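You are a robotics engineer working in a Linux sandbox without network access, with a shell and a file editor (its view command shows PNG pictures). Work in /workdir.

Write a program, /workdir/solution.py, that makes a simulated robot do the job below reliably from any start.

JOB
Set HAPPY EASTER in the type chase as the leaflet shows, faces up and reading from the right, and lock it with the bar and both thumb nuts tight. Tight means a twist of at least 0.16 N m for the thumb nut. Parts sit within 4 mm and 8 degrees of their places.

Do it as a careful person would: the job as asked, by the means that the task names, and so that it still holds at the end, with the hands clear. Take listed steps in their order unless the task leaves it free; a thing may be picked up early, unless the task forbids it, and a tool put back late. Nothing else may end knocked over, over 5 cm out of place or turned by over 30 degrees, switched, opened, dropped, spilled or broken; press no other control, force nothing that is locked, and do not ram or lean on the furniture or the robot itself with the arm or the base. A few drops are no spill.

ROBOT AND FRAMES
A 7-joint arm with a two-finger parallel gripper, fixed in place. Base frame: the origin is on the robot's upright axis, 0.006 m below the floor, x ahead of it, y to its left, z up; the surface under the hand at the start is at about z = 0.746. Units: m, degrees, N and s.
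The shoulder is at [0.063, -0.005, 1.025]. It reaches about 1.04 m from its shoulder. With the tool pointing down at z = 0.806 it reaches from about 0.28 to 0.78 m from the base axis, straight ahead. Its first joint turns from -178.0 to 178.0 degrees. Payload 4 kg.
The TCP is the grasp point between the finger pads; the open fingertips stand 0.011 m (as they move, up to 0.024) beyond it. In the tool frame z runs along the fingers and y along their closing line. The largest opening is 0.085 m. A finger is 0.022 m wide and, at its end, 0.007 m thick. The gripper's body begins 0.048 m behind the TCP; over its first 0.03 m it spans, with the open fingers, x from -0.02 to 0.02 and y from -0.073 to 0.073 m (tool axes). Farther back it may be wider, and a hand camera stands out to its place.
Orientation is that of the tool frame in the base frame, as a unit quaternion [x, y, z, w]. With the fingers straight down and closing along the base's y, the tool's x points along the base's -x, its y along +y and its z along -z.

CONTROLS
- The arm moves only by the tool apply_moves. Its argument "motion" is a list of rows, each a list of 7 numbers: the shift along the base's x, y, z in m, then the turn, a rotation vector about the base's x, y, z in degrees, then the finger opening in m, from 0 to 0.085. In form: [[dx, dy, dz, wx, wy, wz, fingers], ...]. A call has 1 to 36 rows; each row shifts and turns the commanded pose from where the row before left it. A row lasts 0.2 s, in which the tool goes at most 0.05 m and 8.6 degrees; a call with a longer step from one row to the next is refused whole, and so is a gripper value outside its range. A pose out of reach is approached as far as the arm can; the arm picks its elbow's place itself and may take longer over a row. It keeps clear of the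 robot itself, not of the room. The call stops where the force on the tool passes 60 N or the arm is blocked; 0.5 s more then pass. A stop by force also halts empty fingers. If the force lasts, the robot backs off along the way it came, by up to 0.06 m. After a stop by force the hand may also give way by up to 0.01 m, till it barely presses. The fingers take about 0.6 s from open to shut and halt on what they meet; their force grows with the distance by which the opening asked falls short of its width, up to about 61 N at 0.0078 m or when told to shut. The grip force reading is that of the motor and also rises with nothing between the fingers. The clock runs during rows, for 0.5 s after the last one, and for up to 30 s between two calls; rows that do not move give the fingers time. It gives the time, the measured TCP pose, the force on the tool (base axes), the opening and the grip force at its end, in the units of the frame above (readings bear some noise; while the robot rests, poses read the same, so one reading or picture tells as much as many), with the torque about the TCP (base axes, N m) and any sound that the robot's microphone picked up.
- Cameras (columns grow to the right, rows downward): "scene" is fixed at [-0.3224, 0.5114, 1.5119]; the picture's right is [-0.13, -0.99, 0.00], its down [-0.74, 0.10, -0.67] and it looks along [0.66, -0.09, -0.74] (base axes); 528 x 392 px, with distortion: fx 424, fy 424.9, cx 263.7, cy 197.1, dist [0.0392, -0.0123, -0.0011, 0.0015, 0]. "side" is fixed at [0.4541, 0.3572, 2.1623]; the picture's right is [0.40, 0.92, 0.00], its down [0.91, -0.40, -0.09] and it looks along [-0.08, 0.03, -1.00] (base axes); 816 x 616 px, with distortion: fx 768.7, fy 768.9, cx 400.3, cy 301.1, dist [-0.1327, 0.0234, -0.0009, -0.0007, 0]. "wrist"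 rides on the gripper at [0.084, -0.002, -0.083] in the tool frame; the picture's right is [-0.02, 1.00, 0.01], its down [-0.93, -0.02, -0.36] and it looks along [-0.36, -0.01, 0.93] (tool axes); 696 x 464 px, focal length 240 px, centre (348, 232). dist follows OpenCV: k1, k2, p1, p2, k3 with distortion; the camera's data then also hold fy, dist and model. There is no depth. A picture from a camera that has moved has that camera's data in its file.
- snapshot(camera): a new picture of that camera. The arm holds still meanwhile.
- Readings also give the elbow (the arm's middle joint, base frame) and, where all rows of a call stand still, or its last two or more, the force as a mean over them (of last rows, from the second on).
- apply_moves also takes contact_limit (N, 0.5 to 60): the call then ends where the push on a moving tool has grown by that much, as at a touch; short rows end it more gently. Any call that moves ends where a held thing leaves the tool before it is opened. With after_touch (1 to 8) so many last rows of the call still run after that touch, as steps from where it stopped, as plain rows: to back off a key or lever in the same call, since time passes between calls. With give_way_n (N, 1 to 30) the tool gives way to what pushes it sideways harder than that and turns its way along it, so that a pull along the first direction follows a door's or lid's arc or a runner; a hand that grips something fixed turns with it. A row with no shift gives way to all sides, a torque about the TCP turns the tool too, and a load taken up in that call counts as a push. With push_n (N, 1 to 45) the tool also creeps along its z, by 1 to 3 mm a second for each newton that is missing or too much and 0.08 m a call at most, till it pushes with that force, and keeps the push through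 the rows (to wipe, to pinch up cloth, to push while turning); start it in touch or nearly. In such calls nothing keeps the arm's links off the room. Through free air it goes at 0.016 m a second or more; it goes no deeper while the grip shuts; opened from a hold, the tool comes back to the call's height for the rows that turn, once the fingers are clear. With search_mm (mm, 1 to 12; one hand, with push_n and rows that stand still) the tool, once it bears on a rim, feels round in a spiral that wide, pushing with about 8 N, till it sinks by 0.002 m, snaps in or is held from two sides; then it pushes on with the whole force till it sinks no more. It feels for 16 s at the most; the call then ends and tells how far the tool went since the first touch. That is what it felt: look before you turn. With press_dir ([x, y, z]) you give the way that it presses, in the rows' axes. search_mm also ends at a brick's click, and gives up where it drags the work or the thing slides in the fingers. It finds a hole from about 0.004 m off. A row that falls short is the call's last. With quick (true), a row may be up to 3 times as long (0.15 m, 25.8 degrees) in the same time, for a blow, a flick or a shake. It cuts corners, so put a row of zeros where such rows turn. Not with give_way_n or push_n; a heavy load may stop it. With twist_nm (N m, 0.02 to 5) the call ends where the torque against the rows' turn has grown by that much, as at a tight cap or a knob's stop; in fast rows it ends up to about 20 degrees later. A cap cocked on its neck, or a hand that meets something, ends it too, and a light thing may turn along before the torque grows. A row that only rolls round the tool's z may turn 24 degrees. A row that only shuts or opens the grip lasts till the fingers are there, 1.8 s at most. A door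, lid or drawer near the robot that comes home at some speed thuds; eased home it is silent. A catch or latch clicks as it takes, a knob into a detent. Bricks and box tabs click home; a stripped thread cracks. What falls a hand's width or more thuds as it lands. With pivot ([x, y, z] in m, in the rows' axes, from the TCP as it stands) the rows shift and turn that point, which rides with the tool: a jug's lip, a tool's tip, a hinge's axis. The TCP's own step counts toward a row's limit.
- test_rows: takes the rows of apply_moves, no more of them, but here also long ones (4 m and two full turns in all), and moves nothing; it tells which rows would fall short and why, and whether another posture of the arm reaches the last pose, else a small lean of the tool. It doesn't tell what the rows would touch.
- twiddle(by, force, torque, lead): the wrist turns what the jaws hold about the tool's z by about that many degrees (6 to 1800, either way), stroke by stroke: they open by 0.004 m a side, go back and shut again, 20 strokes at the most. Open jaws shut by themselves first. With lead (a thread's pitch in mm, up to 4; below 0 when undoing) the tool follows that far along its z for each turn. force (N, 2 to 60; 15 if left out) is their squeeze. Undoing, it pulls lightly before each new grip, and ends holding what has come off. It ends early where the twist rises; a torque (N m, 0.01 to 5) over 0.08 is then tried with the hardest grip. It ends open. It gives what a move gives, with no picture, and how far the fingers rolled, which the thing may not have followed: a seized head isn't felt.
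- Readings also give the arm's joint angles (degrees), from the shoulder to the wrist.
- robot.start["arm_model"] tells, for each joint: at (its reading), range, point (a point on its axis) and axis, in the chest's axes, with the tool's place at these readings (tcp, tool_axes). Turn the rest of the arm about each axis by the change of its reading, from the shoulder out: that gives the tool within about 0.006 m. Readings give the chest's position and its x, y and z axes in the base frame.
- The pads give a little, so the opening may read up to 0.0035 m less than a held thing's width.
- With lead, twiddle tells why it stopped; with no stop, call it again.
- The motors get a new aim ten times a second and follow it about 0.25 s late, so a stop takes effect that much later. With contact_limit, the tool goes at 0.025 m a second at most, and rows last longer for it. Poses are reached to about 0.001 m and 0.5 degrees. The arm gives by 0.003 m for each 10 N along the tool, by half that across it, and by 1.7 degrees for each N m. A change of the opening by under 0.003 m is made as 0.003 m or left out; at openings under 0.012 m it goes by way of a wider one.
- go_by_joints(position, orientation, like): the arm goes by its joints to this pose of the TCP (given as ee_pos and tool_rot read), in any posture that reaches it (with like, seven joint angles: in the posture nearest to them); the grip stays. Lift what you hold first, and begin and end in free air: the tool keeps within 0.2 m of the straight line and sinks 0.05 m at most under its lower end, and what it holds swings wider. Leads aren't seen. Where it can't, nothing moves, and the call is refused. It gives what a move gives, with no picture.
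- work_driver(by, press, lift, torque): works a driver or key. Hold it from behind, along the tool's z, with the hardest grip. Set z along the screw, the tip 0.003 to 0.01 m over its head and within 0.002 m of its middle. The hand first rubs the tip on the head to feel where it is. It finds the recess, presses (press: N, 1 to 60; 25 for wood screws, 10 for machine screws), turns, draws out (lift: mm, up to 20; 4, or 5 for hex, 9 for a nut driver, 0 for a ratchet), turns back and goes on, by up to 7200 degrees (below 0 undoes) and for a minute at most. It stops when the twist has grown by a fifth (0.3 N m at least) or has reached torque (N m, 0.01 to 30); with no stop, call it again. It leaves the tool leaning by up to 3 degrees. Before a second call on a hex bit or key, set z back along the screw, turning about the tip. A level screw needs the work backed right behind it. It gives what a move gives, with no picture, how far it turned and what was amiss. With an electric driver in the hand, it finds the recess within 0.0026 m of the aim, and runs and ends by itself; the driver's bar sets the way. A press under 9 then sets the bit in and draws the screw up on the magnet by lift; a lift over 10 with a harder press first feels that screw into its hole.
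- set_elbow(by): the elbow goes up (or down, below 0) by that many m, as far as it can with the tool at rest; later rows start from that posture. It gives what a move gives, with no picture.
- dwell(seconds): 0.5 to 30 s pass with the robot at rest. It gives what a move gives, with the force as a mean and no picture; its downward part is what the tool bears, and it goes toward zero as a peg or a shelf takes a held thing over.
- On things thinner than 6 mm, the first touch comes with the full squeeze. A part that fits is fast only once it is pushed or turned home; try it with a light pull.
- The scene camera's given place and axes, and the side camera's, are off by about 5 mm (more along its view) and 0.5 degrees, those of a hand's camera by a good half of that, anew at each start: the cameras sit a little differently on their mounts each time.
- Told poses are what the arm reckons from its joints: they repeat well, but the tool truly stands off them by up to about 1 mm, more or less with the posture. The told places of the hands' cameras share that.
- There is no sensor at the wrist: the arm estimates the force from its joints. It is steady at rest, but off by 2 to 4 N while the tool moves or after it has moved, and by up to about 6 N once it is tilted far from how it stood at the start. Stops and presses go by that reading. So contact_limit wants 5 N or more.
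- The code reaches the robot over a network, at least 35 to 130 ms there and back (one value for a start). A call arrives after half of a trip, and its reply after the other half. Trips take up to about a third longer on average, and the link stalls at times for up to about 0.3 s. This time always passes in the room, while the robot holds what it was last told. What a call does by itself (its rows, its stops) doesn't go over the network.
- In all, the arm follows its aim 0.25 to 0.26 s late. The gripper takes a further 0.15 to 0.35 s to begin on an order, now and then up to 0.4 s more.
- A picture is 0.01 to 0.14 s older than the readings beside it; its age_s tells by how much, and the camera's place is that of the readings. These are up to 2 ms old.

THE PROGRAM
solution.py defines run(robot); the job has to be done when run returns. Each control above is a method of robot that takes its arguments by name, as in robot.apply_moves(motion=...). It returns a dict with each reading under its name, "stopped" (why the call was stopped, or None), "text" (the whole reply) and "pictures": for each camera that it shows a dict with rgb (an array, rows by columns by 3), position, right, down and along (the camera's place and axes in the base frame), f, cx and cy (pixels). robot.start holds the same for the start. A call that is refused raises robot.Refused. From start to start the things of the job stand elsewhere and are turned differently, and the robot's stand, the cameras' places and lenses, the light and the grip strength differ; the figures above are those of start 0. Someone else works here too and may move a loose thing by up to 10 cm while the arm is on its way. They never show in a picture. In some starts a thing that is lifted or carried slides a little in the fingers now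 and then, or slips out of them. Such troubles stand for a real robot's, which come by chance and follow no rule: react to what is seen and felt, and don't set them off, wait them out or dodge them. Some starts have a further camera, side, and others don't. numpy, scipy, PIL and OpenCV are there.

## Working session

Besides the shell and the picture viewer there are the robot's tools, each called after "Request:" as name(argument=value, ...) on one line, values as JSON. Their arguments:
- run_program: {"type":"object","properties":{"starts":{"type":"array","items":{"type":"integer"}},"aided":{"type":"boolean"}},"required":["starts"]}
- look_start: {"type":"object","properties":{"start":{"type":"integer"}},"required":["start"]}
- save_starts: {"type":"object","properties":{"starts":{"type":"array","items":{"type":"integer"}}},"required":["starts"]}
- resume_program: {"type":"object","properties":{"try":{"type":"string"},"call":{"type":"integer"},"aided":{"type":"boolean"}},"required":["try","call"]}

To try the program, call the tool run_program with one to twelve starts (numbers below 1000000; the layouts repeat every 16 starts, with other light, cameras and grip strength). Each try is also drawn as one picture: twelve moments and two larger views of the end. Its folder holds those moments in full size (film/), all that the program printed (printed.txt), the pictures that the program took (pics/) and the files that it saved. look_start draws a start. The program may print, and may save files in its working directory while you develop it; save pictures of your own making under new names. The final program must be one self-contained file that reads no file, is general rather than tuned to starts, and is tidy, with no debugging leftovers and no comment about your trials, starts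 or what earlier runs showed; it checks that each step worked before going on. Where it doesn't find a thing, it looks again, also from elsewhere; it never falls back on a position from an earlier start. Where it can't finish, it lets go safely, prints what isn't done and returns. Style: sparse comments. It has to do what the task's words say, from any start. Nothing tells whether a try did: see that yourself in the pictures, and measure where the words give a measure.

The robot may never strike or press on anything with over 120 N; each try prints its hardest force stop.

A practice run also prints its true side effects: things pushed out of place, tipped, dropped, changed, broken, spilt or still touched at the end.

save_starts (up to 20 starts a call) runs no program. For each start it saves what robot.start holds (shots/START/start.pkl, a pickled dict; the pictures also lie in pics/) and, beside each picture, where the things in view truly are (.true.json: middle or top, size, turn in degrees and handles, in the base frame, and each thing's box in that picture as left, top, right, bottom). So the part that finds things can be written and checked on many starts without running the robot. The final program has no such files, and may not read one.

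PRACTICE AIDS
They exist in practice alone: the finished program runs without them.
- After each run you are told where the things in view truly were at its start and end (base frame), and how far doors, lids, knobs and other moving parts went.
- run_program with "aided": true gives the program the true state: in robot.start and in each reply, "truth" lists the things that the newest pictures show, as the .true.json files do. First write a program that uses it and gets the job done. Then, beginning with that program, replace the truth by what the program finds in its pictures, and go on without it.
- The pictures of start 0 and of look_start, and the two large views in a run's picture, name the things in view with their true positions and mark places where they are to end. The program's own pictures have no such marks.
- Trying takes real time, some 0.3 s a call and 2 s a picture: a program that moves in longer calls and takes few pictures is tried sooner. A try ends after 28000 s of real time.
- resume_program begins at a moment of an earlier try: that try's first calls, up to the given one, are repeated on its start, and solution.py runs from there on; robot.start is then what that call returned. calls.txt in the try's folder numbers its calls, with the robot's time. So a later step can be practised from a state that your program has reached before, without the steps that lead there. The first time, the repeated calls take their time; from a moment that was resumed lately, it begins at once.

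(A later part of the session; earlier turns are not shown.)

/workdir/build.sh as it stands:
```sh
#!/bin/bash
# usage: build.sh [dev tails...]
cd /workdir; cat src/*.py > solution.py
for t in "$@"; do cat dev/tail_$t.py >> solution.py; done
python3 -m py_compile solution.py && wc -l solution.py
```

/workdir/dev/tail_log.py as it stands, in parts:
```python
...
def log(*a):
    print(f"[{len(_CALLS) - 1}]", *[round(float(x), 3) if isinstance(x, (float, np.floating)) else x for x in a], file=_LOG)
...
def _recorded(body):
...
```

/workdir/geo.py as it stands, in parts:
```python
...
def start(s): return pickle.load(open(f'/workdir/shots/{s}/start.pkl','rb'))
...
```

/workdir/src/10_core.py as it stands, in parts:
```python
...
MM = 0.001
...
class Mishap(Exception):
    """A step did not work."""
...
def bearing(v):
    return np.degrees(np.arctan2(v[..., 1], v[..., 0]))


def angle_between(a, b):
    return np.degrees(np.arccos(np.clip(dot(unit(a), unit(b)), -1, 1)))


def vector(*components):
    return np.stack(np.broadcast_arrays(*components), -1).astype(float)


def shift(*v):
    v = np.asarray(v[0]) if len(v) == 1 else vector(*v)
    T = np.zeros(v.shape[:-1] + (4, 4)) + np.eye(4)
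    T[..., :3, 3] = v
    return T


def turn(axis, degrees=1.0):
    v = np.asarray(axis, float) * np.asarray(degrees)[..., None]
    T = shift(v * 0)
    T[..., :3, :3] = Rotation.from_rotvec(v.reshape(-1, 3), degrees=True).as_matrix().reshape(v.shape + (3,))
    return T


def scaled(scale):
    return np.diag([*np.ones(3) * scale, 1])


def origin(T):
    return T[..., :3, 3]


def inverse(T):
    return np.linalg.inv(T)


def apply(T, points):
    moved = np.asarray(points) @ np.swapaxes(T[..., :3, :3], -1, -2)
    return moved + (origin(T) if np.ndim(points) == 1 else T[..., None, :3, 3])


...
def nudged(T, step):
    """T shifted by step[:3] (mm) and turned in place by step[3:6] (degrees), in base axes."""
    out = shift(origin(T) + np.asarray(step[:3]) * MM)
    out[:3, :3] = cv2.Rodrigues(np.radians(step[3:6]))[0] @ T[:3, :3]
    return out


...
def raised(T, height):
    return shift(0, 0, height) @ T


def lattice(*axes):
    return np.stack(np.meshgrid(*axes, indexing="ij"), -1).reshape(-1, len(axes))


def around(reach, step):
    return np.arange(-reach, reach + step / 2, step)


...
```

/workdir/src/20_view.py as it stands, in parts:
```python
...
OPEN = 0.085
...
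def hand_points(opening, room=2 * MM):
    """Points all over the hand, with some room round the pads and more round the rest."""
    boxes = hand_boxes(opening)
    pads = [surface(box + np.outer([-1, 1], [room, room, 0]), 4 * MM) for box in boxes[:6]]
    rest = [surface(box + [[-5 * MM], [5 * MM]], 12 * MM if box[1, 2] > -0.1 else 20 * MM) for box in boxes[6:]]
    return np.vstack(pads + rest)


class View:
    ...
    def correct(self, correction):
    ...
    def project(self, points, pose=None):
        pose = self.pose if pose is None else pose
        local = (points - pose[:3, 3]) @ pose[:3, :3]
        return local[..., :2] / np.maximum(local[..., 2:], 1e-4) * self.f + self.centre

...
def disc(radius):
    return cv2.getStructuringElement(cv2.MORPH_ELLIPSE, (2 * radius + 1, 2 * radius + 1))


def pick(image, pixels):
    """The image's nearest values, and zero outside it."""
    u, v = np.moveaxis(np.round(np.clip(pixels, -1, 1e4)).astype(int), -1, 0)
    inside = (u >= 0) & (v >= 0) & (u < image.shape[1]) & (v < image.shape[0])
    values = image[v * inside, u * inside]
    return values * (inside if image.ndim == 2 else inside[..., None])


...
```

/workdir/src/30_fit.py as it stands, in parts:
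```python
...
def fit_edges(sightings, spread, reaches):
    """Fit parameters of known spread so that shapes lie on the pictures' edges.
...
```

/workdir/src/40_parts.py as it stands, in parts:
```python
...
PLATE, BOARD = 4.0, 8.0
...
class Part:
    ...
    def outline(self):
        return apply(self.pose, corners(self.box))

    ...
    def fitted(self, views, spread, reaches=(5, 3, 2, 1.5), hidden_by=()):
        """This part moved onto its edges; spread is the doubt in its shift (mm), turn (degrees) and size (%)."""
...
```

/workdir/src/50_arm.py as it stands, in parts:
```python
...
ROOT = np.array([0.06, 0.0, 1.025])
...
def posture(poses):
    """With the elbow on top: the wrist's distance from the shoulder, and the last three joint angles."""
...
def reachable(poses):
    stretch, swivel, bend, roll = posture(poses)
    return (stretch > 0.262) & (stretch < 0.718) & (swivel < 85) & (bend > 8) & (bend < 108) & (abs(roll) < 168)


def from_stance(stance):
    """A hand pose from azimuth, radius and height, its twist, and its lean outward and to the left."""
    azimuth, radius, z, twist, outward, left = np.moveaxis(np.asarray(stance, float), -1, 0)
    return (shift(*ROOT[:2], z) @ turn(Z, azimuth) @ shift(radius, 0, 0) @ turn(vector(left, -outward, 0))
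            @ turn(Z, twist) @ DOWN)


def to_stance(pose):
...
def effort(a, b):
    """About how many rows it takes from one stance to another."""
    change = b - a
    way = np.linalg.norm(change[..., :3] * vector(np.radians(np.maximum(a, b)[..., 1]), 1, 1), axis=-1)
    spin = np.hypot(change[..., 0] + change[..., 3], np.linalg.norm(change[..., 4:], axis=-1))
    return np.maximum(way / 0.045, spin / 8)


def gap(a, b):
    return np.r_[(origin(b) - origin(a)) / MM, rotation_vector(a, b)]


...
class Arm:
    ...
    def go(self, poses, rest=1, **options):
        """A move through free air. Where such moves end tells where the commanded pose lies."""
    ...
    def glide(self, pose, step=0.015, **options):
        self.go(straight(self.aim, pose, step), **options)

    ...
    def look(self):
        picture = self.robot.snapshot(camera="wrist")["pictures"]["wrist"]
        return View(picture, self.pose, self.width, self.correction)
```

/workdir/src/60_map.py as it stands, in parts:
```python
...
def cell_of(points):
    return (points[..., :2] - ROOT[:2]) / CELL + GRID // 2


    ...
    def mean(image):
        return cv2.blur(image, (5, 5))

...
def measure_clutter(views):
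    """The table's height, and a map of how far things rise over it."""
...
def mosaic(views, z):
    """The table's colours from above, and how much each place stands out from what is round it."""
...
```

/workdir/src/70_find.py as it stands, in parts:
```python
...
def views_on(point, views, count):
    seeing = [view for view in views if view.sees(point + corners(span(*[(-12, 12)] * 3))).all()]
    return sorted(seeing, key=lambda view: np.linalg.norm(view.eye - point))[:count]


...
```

```bash
cd /workdir && cat > src/65_terrain.py <<'E'


def stamp(image, points, value, grow=0):
    """Raise a map to a value under the outline of some points, grown by some cells."""
    hull = cv2.convexHull(np.int32(np.round(cell_of(points))))
    (x0, y0), (x1, y1) = np.maximum(hull.min(0)[0] - grow, 0), hull.max(0)[0] + grow + 1
    patch = image[y0:y1, x0:x1]
    mask = cv2.dilate(cv2.fillConvexPoly(np.zeros(patch.shape, np.uint8), np.int32(hull - (x0, y0)), 1), disc(grow)) > 0
    patch[mask] = np.maximum(patch[mask], value)
    return image


def clearance(heights, poses, points):
    """For each pose, how far some points that ride with it stay above a map."""
    gaps = [np.zeros(0)]
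    for first in range(0, len(poses), 200):
        moved = apply(np.asarray(poses[first:first + 200]), points)
        gaps.append(np.min(moved[..., 2] - pick(heights, cell_of(moved)), 1))
    return np.concatenate(gaps)


class Terrain:
    """The table with its mat and boards, and whatever else stands on it."""

    def __init__(self, table, rise, colours):
        self.table, self.rise = table, rise
        red, green, blue = np.moveaxis(colours, 2, 0)
        mat = cv2.morphologyEx(np.uint8(green > 1.15 * red + 3), cv2.MORPH_CLOSE, disc(2))
        warm = red - blue > np.percentile((red - blue)[(mat == 0) & (red > 40)], 35) + 25
        self.boards = cv2.dilate(cv2.morphologyEx(cv2.medianBlur(np.uint8(warm), 21), cv2.MORPH_OPEN, disc(16)), disc(5))
        self.mat = mat

    def floor(self, points):
        return self.table + pick(self.boards, cell_of(points)) * BOARD * MM

    def account_for(self, part):
        near = stamp(np.zeros_like(self.mat), part.outline(), 1, 12) > 0
        self.rise[near & (self.rise < 0.06)] = 0

    def heights(self, parts):
        heights = self.table + np.maximum(self.rise, self.boards * np.float32(BOARD * MM))
        for part in parts:
            stamp(heights, part.outline(), part.outline()[:, 2].max())
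        return heights

    def route(self, start, goal, points):
        """Hand poses from one stance to another: as low and direct as keeps some points of the hand clear."""
        heights = self.table + np.maximum(cv2.dilate(self.rise, disc(3)), 0.038)
        plans = []
        for lift, radius, early in itertools.product((0, 0.012, 0.025, 0.045, 0.08, 0.13, 0.2, 0.3),
                                                     (None, 0.62, 0.54, 0.46, 0.38, 0.32), (None, True, False)):
            stops = np.array([start, start, start, start, goal, goal, goal, goal])
            stops[1:-1, 2] = max(start[2], goal[2]) + lift
            if radius:
                stops[2:-2, 1] = radius
            if early is not None:
                stops[3:5, 3:] = (goal if early else start)[3:]
            plans.append((effort(stops[:-1], stops[1:]).sum() + 150 * lift, stops))
        for _, stops in sorted(plans, key=lambda plan: plan[0]):
            legs = [np.linspace(a, b, 2 + int(effort(a, b)))[1:] for a, b in zip(stops[1:-2], stops[2:-1]) if np.any(a != b)]
            way = np.vstack([stops[1], *legs])
            poses = from_stance(np.vstack([way, (way[1:] + way[:-1]) / 2]))
            stretch, swivel, bend, _ = posture(poses[1:])
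            if np.all((stretch > 0.252) & (stretch < 0.728) & (bend < 114) & (swivel < 100)):
                if clearance(heights, poses, points).min() > 0:
                    return from_stance(np.vstack([way[int(way[0, 2] == start[2]):], goal]))
        raise Mishap("there is no clear way for the hand")
E
cat > src/80_look.py <<'E'


# ---------------------------------------------------------------- looking

SIGHT_LINES = np.array([Z] + [apply(turn(Z, side) @ turn(Y, slant), Z) for slant in (18, 36, 52) for side in range(0, 360, 40)])


class Scout:
    """Moves the hand's camera about and keeps track of where things are."""

    def __init__(self, arm):
        self.arm, self.terrain, self.chase = arm, None, None
        self.loose, self.fixed, self.views = [], [], []

    def everything(self, but=None):
        return [part for part in self.loose + self.fixed if part is not but]

    def heights(self, but=None):
        return self.terrain.heights([self.chase, *self.everything(but)])

    def travel(self, pose, load=np.zeros((0, 3))):
        arm = self.arm
        points = np.vstack([hand_points(arm.width), hand_points(max(arm.opening, 0.01))[::5], load])
        arm.go(self.terrain.route(arm.stance, to_stance(pose), points), rest=2)

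    def overview(self, azimuth):
        """Pictures from two arcs high over the table."""
        arm, views = self.arm, []
        sweep = azimuth + around(60, 12) * (1 if arm.stance[0] < azimuth else -1)
        arm.glide(raised(arm.aim, ROOT[2] + 0.11 - arm.stance[2]), 0.04)
        for stance in ([(a, 0.35, ROOT[2] + 0.12, 0, 3, 0) for a in sweep]
                       + [(a, 0.5, ROOT[2] + 0.085, 0, 19, 0) for a in sweep[::-1]]):
            arm.go(from_stance(np.linspace(arm.stance, stance, 2 + int(effort(arm.stance, stance)))[1:]), rest=2)
            views.append(arm.look())
        return views

    def look_at(self, target, slant_cost, reach=0.14, width=0.03, twists=around(150, 30), leans=(0, 18, 34)):
        """A picture of a point from the handiest place; slant_cost rates each of the SIGHT_LINES."""
        arm = self.arm
        twist, lean, line, far = lattice(twists, leans, np.arange(len(SIGHT_LINES)), (1, 1.25, 1.6, 2.1, 2.8)).T
        sight = SIGHT_LINES[np.int32(line)]
        poses = from_stance(vector(bearing(target - ROOT), 0, 0, twist, lean, 0))
        poses[:, :3, 3] = target + sight * (reach * far)[:, None] - poses[:, :3, :3] @ origin(arm.mount)
        room = cv2.distanceTransform(np.pad(arm.sample.free, 1), cv2.DIST_L2, 3)
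        room = pick(room, arm.sample.project(apply(inverse(poses @ arm.mount), target), np.eye(4)))
        cost = slant_cost[np.int32(line)] + effort(arm.stance, to_stance(poses)) + 35 * far + abs(lean) / 10
        fit = reachable(poses) & (room > arm.sample.f * width / (reach * far)) & np.isfinite(cost)
        heights = self.terrain.table + np.maximum(cv2.dilate(self.terrain.rise, disc(10)) + 0.01, 0.042)
        points = hand_points(OPEN)
        arm.opening = OPEN
        for i in sorted(np.flatnonzero(fit), key=cost.__getitem__):
            beam = target + np.outer(np.linspace(0.04, reach * far[i], 20), sight[i])
            if (clearance(heights, poses[i:i + 1], points)[0] > 0
                    and np.all(beam[:, 2] > self.terrain.table + pick(self.terrain.rise, cell_of(beam)) - 0.02)):
                self.travel(poses[i])
                self.views.append(arm.look())
                return self.views[-1]
        return None

    def calibrate(self, views):
        """Find how the camera truly sits on the hand, from pictures of the chase with the hand turned every way."""
        def place(state, view):
            return nudged(chase.pose, state) @ scaled(chase.scale + state[6] / 100), view.told @ nudged(np.eye(4), state[7:])

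        chase, upright = self.chase, angle_between(SIGHT_LINES, Z)
        for twist, leans in ((0, (0, 15)), (75, (-28, -15)), (150, (0,)), (150, (25, 15)), (0, (-25, -15)),
                             (-75, (0,)), (-150, (-30, -15)), (-150, (0,))):
            self.look_at(origin(chase.pose), abs(upright - 25) / 3, 0.17, 0.045, twist + around(15, 15), leans)
        sightings = [(chase.shape, view, view.free, place) for view in self.views + views_on(chase.centre, views, 12)]
        state, share, _ = fit_edges(sightings, [4, 4, 4, 0.05, 0.05, 1, 2, 3, 3, 3, 0.3, 0.3, 0.3], (14, 10, 8, 6, 4, 3, 2, 2, 1.5))
        if share < 0.45:
            raise Mishap("the pictures of the chase do not agree")
        self.arm.correction = nudged(np.eye(4), state[7:])
        self.chase = Part("chase", nudged(chase.pose, state), float(np.mean(chase.scale)) + state[6] / 100).upright()
        self.terrain.table = origin(self.chase.pose)[2] - PLATE * MM
        for view in self.views + views:
            view.correct(self.arm.correction)
        return share
E
cat > dev/tail_exp1.py <<'E'

def _exp(robot):
    arm = Arm(robot); sc = Scout(arm); p = robot.start["pictures"]["scene"]
    aim = np.array(p["position"]) + np.array(p["along"]) * (.75 - p["position"][2]) / p["along"][2]
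    V = sc.overview(bearing(aim - ROOT))
    T = list({(t["name"], tuple(t["centre"])): t for c in _CALLS for t in c[2].get("truth", [])}.values())
    table, rise = measure_clutter(V); colours, _ = mosaic(V, table + .01); sc.terrain = Terrain(table, rise, colours)
    c = [t for t in T if "chase" in t["name"]][0]
    sc.chase = Part("chase", shift(*c["centre"][:2], c["foot_top_z"][0] + .004) @ turn(Z, c["yaw"]), 1.0).fitted(views_on(np.array(c["centre"]), V, 8), [4, 4, 3, 0, 0, 3, 5], (5, 4, 3, 2, 2))
    share = sc.calibrate(V)
    log("cal", share, len(sc.views), gap(np.eye(4), arm.correction), "err", (origin(sc.chase.pose)[:2] - c["centre"][:2]) / MM, (sc.terrain.table - c["foot_top_z"][0]) / MM, sc.chase.scale * .232 / c["size"][0])
    for t in sorted(T, key=lambda t: bearing(np.array(t["centre"]))):
        if "block" in t["name"] and (t["tilt"] > 3 or t["name"] == "letter s block"):
            m = np.array(t["centre"])
            try:
                v = sc.look_at(m, angle_between(SIGHT_LINES, Z) * .7, .125)
                w = sc.look_at(m, np.maximum(38 - angle_between(SIGHT_LINES, v.eye - m), 0) * 2, .14)
                log(t["name"], t["tilt"], [(round(np.linalg.norm(x.eye - m), 2), round(angle_between(x.eye - m, Z))) for x in (v, w)])
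            except Exception as e: log(t["name"], repr(e))
run = _recorded(_exp)
E
./build.sh log exp1
```

```text
1087 solution.py
```

Request:
run_program(starts=[7], aided=true)

```text
start 7: the program ran to its end; ended at 93 s after 66 calls; force stops 0; side effects: none; picture: runs/013_start7/film.png
truly, at the start (base frame, m): type chase middle [0.608, 0.138, 0.743], turned -91.0 degrees; daisy ornament block middle [0.339, 0.324, 0.742], turned -111.0 degrees; letter h block middle [0.361, -0.121, 0.742], turned -27.0 degrees; letter a block middle [0.354, 0.266, 0.742], turned 143.0 degrees; letter p block middle [0.342, 0.369, 0.742], turned -162.0 degrees; letter p block middle [0.684, -0.026, 0.742], turned 100.0 degrees; letter y block middle [0.488, 0.519, 0.749], turned 171.0 degrees; daisy ornament block middle [0.544, 0.433, 0.749], turned 109.0 degrees; letter e block middle [0.457, -0.117, 0.749], turned 26.0 degrees; letter a block middle [0.533, -0.252, 0.749], turned -83.0 degrees; letter s block middle [0.401, 0.489, 0.749], turned -31.0 degrees; letter t block middle [0.406, -0.067, 0.749], turned 51.0 degrees; letter e block middle [0.315, 0.435, 0.742], turned 142.0 degrees; letter r block middle [0.672, -0.132, 0.742], turned -24.0 degrees; egg ornament block middle [0.581, 0.304, 0.749], turned -15.0 degrees; lock bar middle [0.604, -0.14, 0.744], turned 113.0 degrees
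truly, at the end (base frame, m): type chase middle [0.608, 0.138, 0.743], turned -91.0 degrees; daisy ornament block middle [0.339, 0.324, 0.742], turned -111.0 degrees; letter h block middle [0.361, -0.121, 0.742], turned -27.0 degrees; letter a block middle [0.354, 0.266, 0.742], turned 143.0 degrees; letter p block middle [0.342, 0.369, 0.742], turned -162.0 degrees; letter p block middle [0.684, -0.026, 0.742], turned 100.0 degrees; letter y block middle [0.488, 0.519, 0.749], turned 171.0 degrees; daisy ornament block middle [0.544, 0.433, 0.749], turned 109.0 degrees; letter e block middle [0.457, -0.117, 0.749], turned 26.0 degrees; letter a block middle [0.533, -0.252, 0.749], turned -83.0 degrees; letter s block middle [0.401, 0.489, 0.749], turned -31.0 degrees; letter t block middle [0.406, -0.067, 0.749], turned 51.0 degrees; letter e block middle [0.315, 0.435, 0.742], turned 142.0 degrees; letter r block middle [0.672, -0.132, 0.742], turned -24.0 degrees; egg ornament block middle [0.581, 0.304, 0.749], turned -15.0 degrees; lock bar middle [0.604, -0.14, 0.744], turned 113.0 degrees
```

```bash
cd /workdir && cat runs/$(ls runs | tail -1)/log.txt | sed 's/np.float64//g' | cut -c1-300 | tail -20
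```

```text
[62] cal 0.884 8 [ 3.38  0.75 -9.58 -0.13  0.08  0.08] err [ 0.31 -0.02] 2.205 1.002
[66] letter s block 0 [((0.13), 2), ((0.15), 34)]
[66] real 76.437 cpu 18.064
```

```bash
cd /workdir && ls && cat build.sh && wc -l src/*.py dev/*.py && ls runs
```

```text
__pycache__
build.sh
dev
geo.py
pics
runs
shots
show_truth.py
solution.py
src
start0
v
#!/bin/bash
# usage: build.sh [dev tails...]
cd /workdir; cat src/*.py > solution.py
for t in "$@"; do cat dev/tail_$t.py >> solution.py; done
python3 -m py_compile solution.py && wc -l solution.py
  119 src/10_core.py
  136 src/20_view.py
  144 src/30_fit.py
  125 src/40_parts.py
  115 src/50_arm.py
   94 src/60_map.py
   67 src/65_terrain.py
  151 src/70_find.py
   78 src/80_look.py
   13 dev/clutter.py
   29 dev/faces.py
   12 dev/fitchase.py
   37 dev/geofit.py
   17 dev/glyphs.py
   30 dev/nutfit.py
   20 dev/pads.py
    5 dev/pic.py
   20 dev/sbn.py
   10 dev/t1.py
   10 dev/t2.py
   20 dev/tail_exp1.py
   34 dev/tail_exp2.py
   38 dev/tail_log.py
   34 dev/util.py
 1358 total
002_start0
004_start0
004_start10
004_start11
004_start14
004_start15
004_start2
004_start4
004_start5
004_start6
004_start7
004_start8
004_start9
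005_start2
006_start2
007_start2
008_start2
009_start2
010_start2
011_start2
012_start2
013_start7
```

```bash
cd /workdir && cat src/10_core.py src/20_view.py src/30_fit.py
```

```text
"""Set HAPPY EASTER in the type chase and lock it with the bar and both thumb nuts."""
import copy
import functools
import itertools

import cv2
import numpy as np
from scipy import ndimage
from scipy.spatial.transform import Rotation

MM = 0.001
X, Y, Z = np.eye(3)


class Mishap(Exception):
    """A step did not work."""


# ---------------------------------------------------------------- poses: 4 x 4, single or stacked

def unit(v):
    return v / (np.linalg.norm(v, axis=-1, keepdims=True) + 1e-12)


def dot(a, b):
    return np.sum(a * b, -1)


def wrap(angle):
    return (angle + 180) % 360 - 180


def bearing(v):
    return np.degrees(np.arctan2(v[..., 1], v[..., 0]))


def angle_between(a, b):
    return np.degrees(np.arccos(np.clip(dot(unit(a), unit(b)), -1, 1)))


def vector(*components):
    return np.stack(np.broadcast_arrays(*components), -1).astype(float)


def shift(*v):
    v = np.asarray(v[0]) if len(v) == 1 else vector(*v)
    T = np.zeros(v.shape[:-1] + (4, 4)) + np.eye(4)
    T[..., :3, 3] = v
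    return T


def turn(axis, degrees=1.0):
    v = np.asarray(axis, float) * np.asarray(degrees)[..., None]
    T = shift(v * 0)
    T[..., :3, :3] = Rotation.from_rotvec(v.reshape(-1, 3), degrees=True).as_matrix().reshape(v.shape + (3,))
    return T


def scaled(scale):
    return np.diag([*np.ones(3) * scale, 1])


def origin(T):
    return T[..., :3, 3]


def inverse(T):
    return np.linalg.inv(T)


def apply(T, points):
    moved = np.asarray(points) @ np.swapaxes(T[..., :3, :3], -1, -2)
    return moved + (origin(T) if np.ndim(points) == 1 else T[..., None, :3, 3])


def rotation_vector(a, b):
    """The turn from pose a to pose b, about the base's axes, in degrees."""
    return Rotation.from_matrix(b[..., :3, :3] @ np.swapaxes(a[..., :3, :3], -1, -2)).as_rotvec(degrees=True)


def nudged(T, step):
    """T shifted by step[:3] (mm) and turned in place by step[3:6] (degrees), in base axes."""
    out = shift(origin(T) + np.asarray(step[:3]) * MM)
    out[:3, :3] = cv2.Rodrigues(np.radians(step[3:6]))[0] @ T[:3, :3]
    return out


def distance(a, b):
    return np.linalg.norm(origin(a) - origin(b), axis=-1)


def swing(a, b):
    return np.linalg.norm(rotation_vector(a, b), axis=-1)


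def raised(T, height):
    return shift(0, 0, height) @ T


def lattice(*axes):
    return np.stack(np.meshgrid(*axes, indexing="ij"), -1).reshape(-1, len(axes))


def around(reach, step):
    return np.arange(-reach, reach + step / 2, step)


def span(x, y, z):
    """A box as its lowest and highest corner, from three ranges in mm."""
    return np.sort(np.transpose([x, y, z]), axis=0) * MM


def corners(box):
    return lattice(*box.T)


def surface(box, step):
    points = lattice(*(np.linspace(a, b, 2 + int((b - a) / step)) for a, b in box.T))
    return points[np.any((points == box[0]) | (points == box[1]), 1)]


# ---------------------------------------------------------------- the hand and its camera

OPEN = 0.085
PAD = 11 * MM


def fingertip(opening):
    """How far the fingertips stand beyond the TCP."""
    return np.sqrt(0.0572 ** 2 - (opening / 2 - 0.006) ** 2) - 0.0332


def hand_boxes(opening):
    """The fingers in eight boxes, then palm, wrist and camera, in the tool frame."""
    half, tip = opening / 2 / MM, fingertip(opening) / MM
    finger = ((11, 7.5, -8, 0), (11, 11, -22, -8), (11, 16, -38, -22), (20, 31, -62, -37))
    reach = 62 + half / 4
    return [*(span((-x, x), (side * half, side * (half + y)), (tip + back, tip + front))
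              for x, y, back, front in finger for side in (1, -1)),
            span((-20, 20), (-reach, reach), (-100, tip - 60)),
            span((-39, 39), (-43, 43), (-150, -62)),
            span((-46, 46), (-46, 46), (-350, -130)),
            span((40, 92), (-48, 48), (-215, -135)),
            span((40, 112), (-28, 28), (-125, -74))]


def hand_points(opening, room=2 * MM):
    """Points all over the hand, with some room round the pads and more round the rest."""
    boxes = hand_boxes(opening)
    pads = [surface(box + np.outer([-1, 1], [room, room, 0]), 4 * MM) for box in boxes[:6]]
    rest = [surface(box + [[-5 * MM], [5 * MM]], 12 * MM if box[1, 2] > -0.1 else 20 * MM) for box in boxes[6:]]
    return np.vstack(pads + rest)


class View:
    """A picture with the pose of its camera (x right, y down, z along)."""

    def __init__(self, picture, hand=None, opening=OPEN, correction=np.eye(4)):
        self.rgb = np.ascontiguousarray(picture["rgb"], np.uint8)
        self.f, self.centre = picture["f"], np.array([picture["cx"], picture["cy"]]) - 0.5
        self.told = shift(picture["position"])
        axes = np.transpose([picture["right"], picture["down"], picture["along"]])
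        self.told[:3, :3] = Rotation.from_matrix(axes).as_matrix()
        self.hand, self.opening = hand, opening
        self.correct(correction)

    def correct(self, correction):
        self.pose = self.told @ correction
        self.eye = origin(self.pose)
        vars(self).pop("halved", None)
        self.free = np.ones(self.rgb.shape[:2], np.uint8)
        if self.hand is not None:
            margin = 9 if np.allclose(correction, np.eye(4)) else 2
            for box in hand_boxes(self.opening)[:8]:
                self.blank(self.free, apply(self.hand, np.maximum(corners(box), [-1, -1, -0.085])), margin)

    def grain(self):
        """Each pixel's edge direction as a doubled-angle vector, longer for a clearer edge."""
        smooth = cv2.GaussianBlur(tones(self.rgb), (0, 0), 0.9)
        u, v = (cv2.Sobel(smooth, cv2.CV_32F, a, 1 - a, scale=1 / 8) for a in (1, 0))
        doubled = np.dstack([(u * u - v * v).sum(2), 2 * (u * v).sum(2)])
        size = np.sqrt(np.linalg.norm(doubled, axis=2, keepdims=True))
        return np.int8(127 * doubled / (size * size + 3 * size + 4))

    def blank(self, mask, points, margin):
        """Clear the outline of some points in a mask of the picture."""
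        if np.min((points - self.eye) @ self.pose[:3, 2]) > 0.005:
            hull = cv2.convexHull(np.round(self.project(points)).astype(np.int32))
            cv2.fillConvexPoly(mask, hull, 0)
            cv2.polylines(mask, [hull], True, 0, 2 * margin)

    def without(self, parts, behind):
        """The picture's free area, less the parts that may hide another one."""
        mask = self.free.copy()
        depth = np.linalg.norm(behind.centre - self.eye) + behind.size[0] - behind.size[1]
        for part in parts:
            if np.linalg.norm(part.centre - self.eye) < depth + 0.01 and part.outline()[:, 2].max() > behind.centre[2] - 0.004:
                self.blank(mask, part.outline(), 1)
        return mask

    def project(self, points, pose=None):
        pose = self.pose if pose is None else pose
        local = (points - pose[:3, 3]) @ pose[:3, :3]
        return local[..., :2] / np.maximum(local[..., 2:], 1e-4) * self.f + self.centre

    def rays(self, pixels):
        flat = (np.asarray(pixels, float) - self.centre) / self.f
        return flat @ self.pose[:3, :2].T + self.pose[:3, 2]

    def at_height(self, pixels, z):
        rays = self.rays(pixels)
        return self.eye + rays * ((z - self.eye[2]) / np.minimum(rays[..., 2], -1e-3))[..., None]

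    def sees(self, points):
        return pick(self.free, self.project(points)) > 0

    def homography(self, plane):
        lens = np.array([[self.f, 0, self.centre[0]], [0, self.f, self.centre[1]], [0, 0, 1]])
        return lens @ (inverse(self.pose) @ plane)[:3, [0, 1, 3]]

    def rectified(self, image, plane, size, step, method=cv2.INTER_LINEAR):
        """The image on a square grid about a plane's origin: columns along its x, rows along its y."""
        corner = plane @ shift((X + Y) * (1 - size) / 2 * step)
        return warped(image, self.homography(corner) * [step, step, 1], (size, size), method)

    def halved(self):
        small = copy.copy(self)
        vars(small).pop("grain", None)
        small.rgb = cv2.resize(self.rgb, None, fx=0.5, fy=0.5, interpolation=cv2.INTER_AREA)
        small.free = cv2.resize(self.free, small.rgb.shape[1::-1], interpolation=cv2.INTER_NEAREST)
        small.f, small.centre = self.f / 2, (self.centre - 0.5) / 2
        return small


def warped(image, homography, shape, method=cv2.INTER_LINEAR):
    return cv2.warpPerspective(image, homography, shape[1::-1], flags=method | cv2.WARP_INVERSE_MAP)


def disc(radius):
    return cv2.getStructuringElement(cv2.MORPH_ELLIPSE, (2 * radius + 1, 2 * radius + 1))


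def pick(image, pixels):
    """The image's nearest values, and zero outside it."""
    u, v = np.moveaxis(np.round(np.clip(pixels, -1, 1e4)).astype(int), -1, 0)
    inside = (u >= 0) & (v >= 0) & (u < image.shape[1]) & (v < image.shape[0])
    values = image[v * inside, u * inside]
    return values * (inside if image.ndim == 2 else inside[..., None])


def tones(rgb):
    """Brightness, red against green, and yellow against blue."""
    return cv2.transform(rgb.astype(np.float32), np.array([[.35, .45, .2], [1.2, -1.2, 0], [.4, .4, -.8]]))


# ---------------------------------------------------------------- fitting shapes to edges

class Prism:
    """Closed outlines (mm, the inside on their left) drawn out between two heights."""

    def __init__(self, loops, low, high, dark=False, step=2.0):
        self.low, self.high, self.dark = low * MM, high * MM, dark
        rim, along, posts, before, after = [], [], [], [], []
        for loop in loops:
            loop = np.array(loop, float)
            sides = np.roll(loop, -1, 0) - loop
            for corner, side, last in zip(loop, sides, np.roll(sides, 1, 0)):
                count = max(1, int(np.linalg.norm(side) / step + 0.3))
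                rim += [corner + side * (i + 0.75) / (count + 0.5) for i in range(count)]
                along += [unit(side)] * count
                for z in np.arange(low + 2, high - 1.9, step):
                    posts.append([*corner, z])
                    before.append(unit(last))
                    after.append(unit(side))
        self.rim, self.along = np.array(rim) * MM, np.array(along)
        self.posts = np.reshape(posts, (-1, 3)) * MM
        self.before, self.after = np.reshape(before, (-1, 2)), np.reshape(after, (-1, 2))
        self.origin = np.min(loops[0], axis=0) - 1
        self.plan = np.zeros(np.int32(np.ptp(loops[0], axis=0) * 5 + 10)[::-1], np.uint8)
        cv2.fillPoly(self.plan, [np.int32(np.round((loop - self.origin) * 5)) for loop in loops], 1)

    def contains(self, points):
        inside = (points[..., 2] > self.low) & (points[..., 2] < self.high)
        inside[inside] = pick(self.plan, (points[inside][:, :2] / MM - self.origin) * 5) > 0
        return inside

    def edges(self, eye):
        """Points on the edges that face an eye, their directions, and which way the open air lies."""
        def outward(along):
            return np.c_[along[:, 1], -along[:, 0], np.zeros(len(along))]

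        count = len(self.rim)
        flat, side, up = np.c_[self.along, np.zeros(count)], outward(self.along), np.tile(Z, (count, 1))
        points = np.vstack([np.c_[self.rim, [self.high] * count], np.c_[self.rim, [self.low] * count], self.posts])
        along = np.vstack([flat, flat, np.tile(Z, (len(self.posts), 1))])
        first, second = np.vstack([side, side, outward(self.before)]), np.vstack([up, -up, outward(self.after)])
        sight = unit(eye - points)
        a, b = np.sum(first * sight, 1), np.sum(second * sight, 1)
        keep = a * b < 0
        if not self.dark and self.high - self.low > 5 * MM:
            keep |= (np.minimum(a, b) > 0.15) & (np.sum(first * second, 1) < 0.5)
        return points[keep], along[keep], unit(first + second)[keep]


def rectangle(x, y):
    return np.array([(-x, -y), (x, -y), (x, y), (-x, y)])


def circle(radius, x=0.0, count=24):
    angles = np.arange(count) * 2 * np.pi / count
    return np.c_[x + radius * np.cos(angles), radius * np.sin(angles)]


SIGHT_STEPS = np.array([0.3, 1, 2, 3, 4.5, 6, 8, 11, 14, 18, 23, 29, 36, 45]) * MM


def visible_edges(shape, eye):
    found = [prism.edges(eye) for prism in shape]
    points, along, air = (np.vstack(column) for column in zip(*found))
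    dark = np.concatenate([[prism.dark] * len(edges[0]) for prism, edges in zip(shape, found)]) > 0
    lines = (points + air * 0.4 * MM)[:, None] + unit(eye - points)[:, None] * SIGHT_STEPS[:, None]
    lines[..., 2] += np.where(air[:, 2:] < 0, 0.3 * MM, 0)
    clear = ~np.any([prism.contains(lines).any(1) for prism in shape], 0)
    return points[clear], along[clear], air[clear], dark[clear]


def nearest_edges(image, pixels, normals, dark, reach):
    """Offset along each normal to the best edge within reach, and that edge's strength."""
    steps = np.arange(-reach - 1.5, reach + 1.6, 0.5)
    sideways = normals[:, ::-1] * [1, -1]
    profile = 0
    for side in (-1.2, 0, 1.2):
        grid = (pixels + side * sideways)[:, None] + normals[:, None] * steps[:, None]
        profile += tones(cv2.remap(image, np.float32(grid), None, cv2.INTER_LINEAR, borderMode=cv2.BORDER_REPLICATE))
    slope = (profile[:, 3:] - profile[:, :-3]) / 4.5
    steps = (steps[3:] + steps[:-3]) / 2
    strength = np.linalg.norm(slope, axis=2) * np.where(dark[:, None] & (slope[..., 0] < 0), 0.05, 1)
    left, middle, right = strength[:, :-2], strength[:, 1:-1], strength[:, 2:]
    peak = (middle >= left) & (middle > right)
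    best = np.argmax(peak * np.sqrt(middle) * np.exp(-(steps[1:-1] / reach) ** 2), 1)
    left, middle, right, peak = (a[np.arange(len(best)), best] for a in (left, middle, right, peak))
    fraction = np.clip((right - left) / np.maximum(4 * middle - 2 * left - 2 * right, 1e-6), -1, 1)
    return steps[best + 1] + 0.5 * fraction, middle * peak


def fit_edges(sightings, spread, reaches):
    """Fit parameters of known spread so that shapes lie on the pictures' edges.

    A sighting is (shape, view, mask, place); place(parameters, view) gives the shape's and the camera's pose.
    Returns the parameters, the share of edge points that found an edge, and their number.
    """
    spread = np.array(spread, float)
    state, free = np.zeros(len(spread)), np.flatnonzero(spread)
    share, count = 0.0, 0
    for reach in reaches:
        rows, offsets, strengths = [], [], []
        for shape, view, mask, place in sightings:
            def pixels_of(points, state):
                pose, camera = place(state, view)
                return view.project(apply(pose, points), camera)

            pose, camera = place(state, view)
            points, along, air, dark = visible_edges(shape, apply(inverse(pose), camera[:3, 3]))
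            pixels = pixels_of(points, state)
            seen = pick(mask[4:-4, 4:-4], pixels - 4) > 0
            if seen.sum() < 6:
                continue
            points, along, air, dark, pixels = (a[seen] for a in (points, along, air, dark, pixels))
            normals = unit(pixels_of(points + along * MM, state) - pixels)[:, ::-1] * [1, -1]
            normals[np.sum(normals * (pixels_of(points + air * MM, state) - pixels), 1) < 0] *= -1
            offset, strength = nearest_edges(view.rgb, pixels, normals, dark, reach)
            moved = [pixels_of(points, state + 0.01 * step) - pixels for step in np.diag(spread)[free]]
            rows.append(np.sum(np.array(moved) * normals, 2).T * 100)
            offsets.append(offset)
            strengths.append(strength)
        if not rows:
            return state, 0.0, 0
        rows, offsets, strengths = np.vstack(rows), np.concatenate(offsets), np.concatenate(strengths)
        step = np.zeros(len(free))
        for width in (reach, reach / 2, reach / 4, reach / 4):
            weight = strengths ** 2 / (strengths ** 2 + 16) / (1 + ((offsets - rows @ step) / width) ** 2) ** 2
            weighted = rows.T * weight / max(1, reach / 2) ** 2
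            step = np.linalg.solve(weighted @ rows + np.eye(len(free)), weighted @ offsets - state[free] / spread[free])
        state[free] += step * spread[free]
        hit = (np.abs(offsets - rows @ step) < 0.8) & (strengths > 2.5)
        share, count = hit.mean(), hit.sum()
    return state, share, count


def edge_scores(shape, pose, offsets, view):
    """How well the shape lies on edges, from -1 to 1, for each of many shifts of its pose."""
    points, along, _, _ = visible_edges(shape, apply(inverse(pose), view.eye))
    points, ahead = apply(pose, points), apply(pose, points + along * MM)
    u, v = unit(view.project(ahead) - view.project(points)).T
    pixels = view.project(points + offsets[:, None])
    match = np.sum(pick(view.grain, pixels) * np.c_[v * v - u * u, -2 * u * v], 2)
    return np.sum(match * pick(view.free, pixels), 1) / (127 * len(points) + 1)
```

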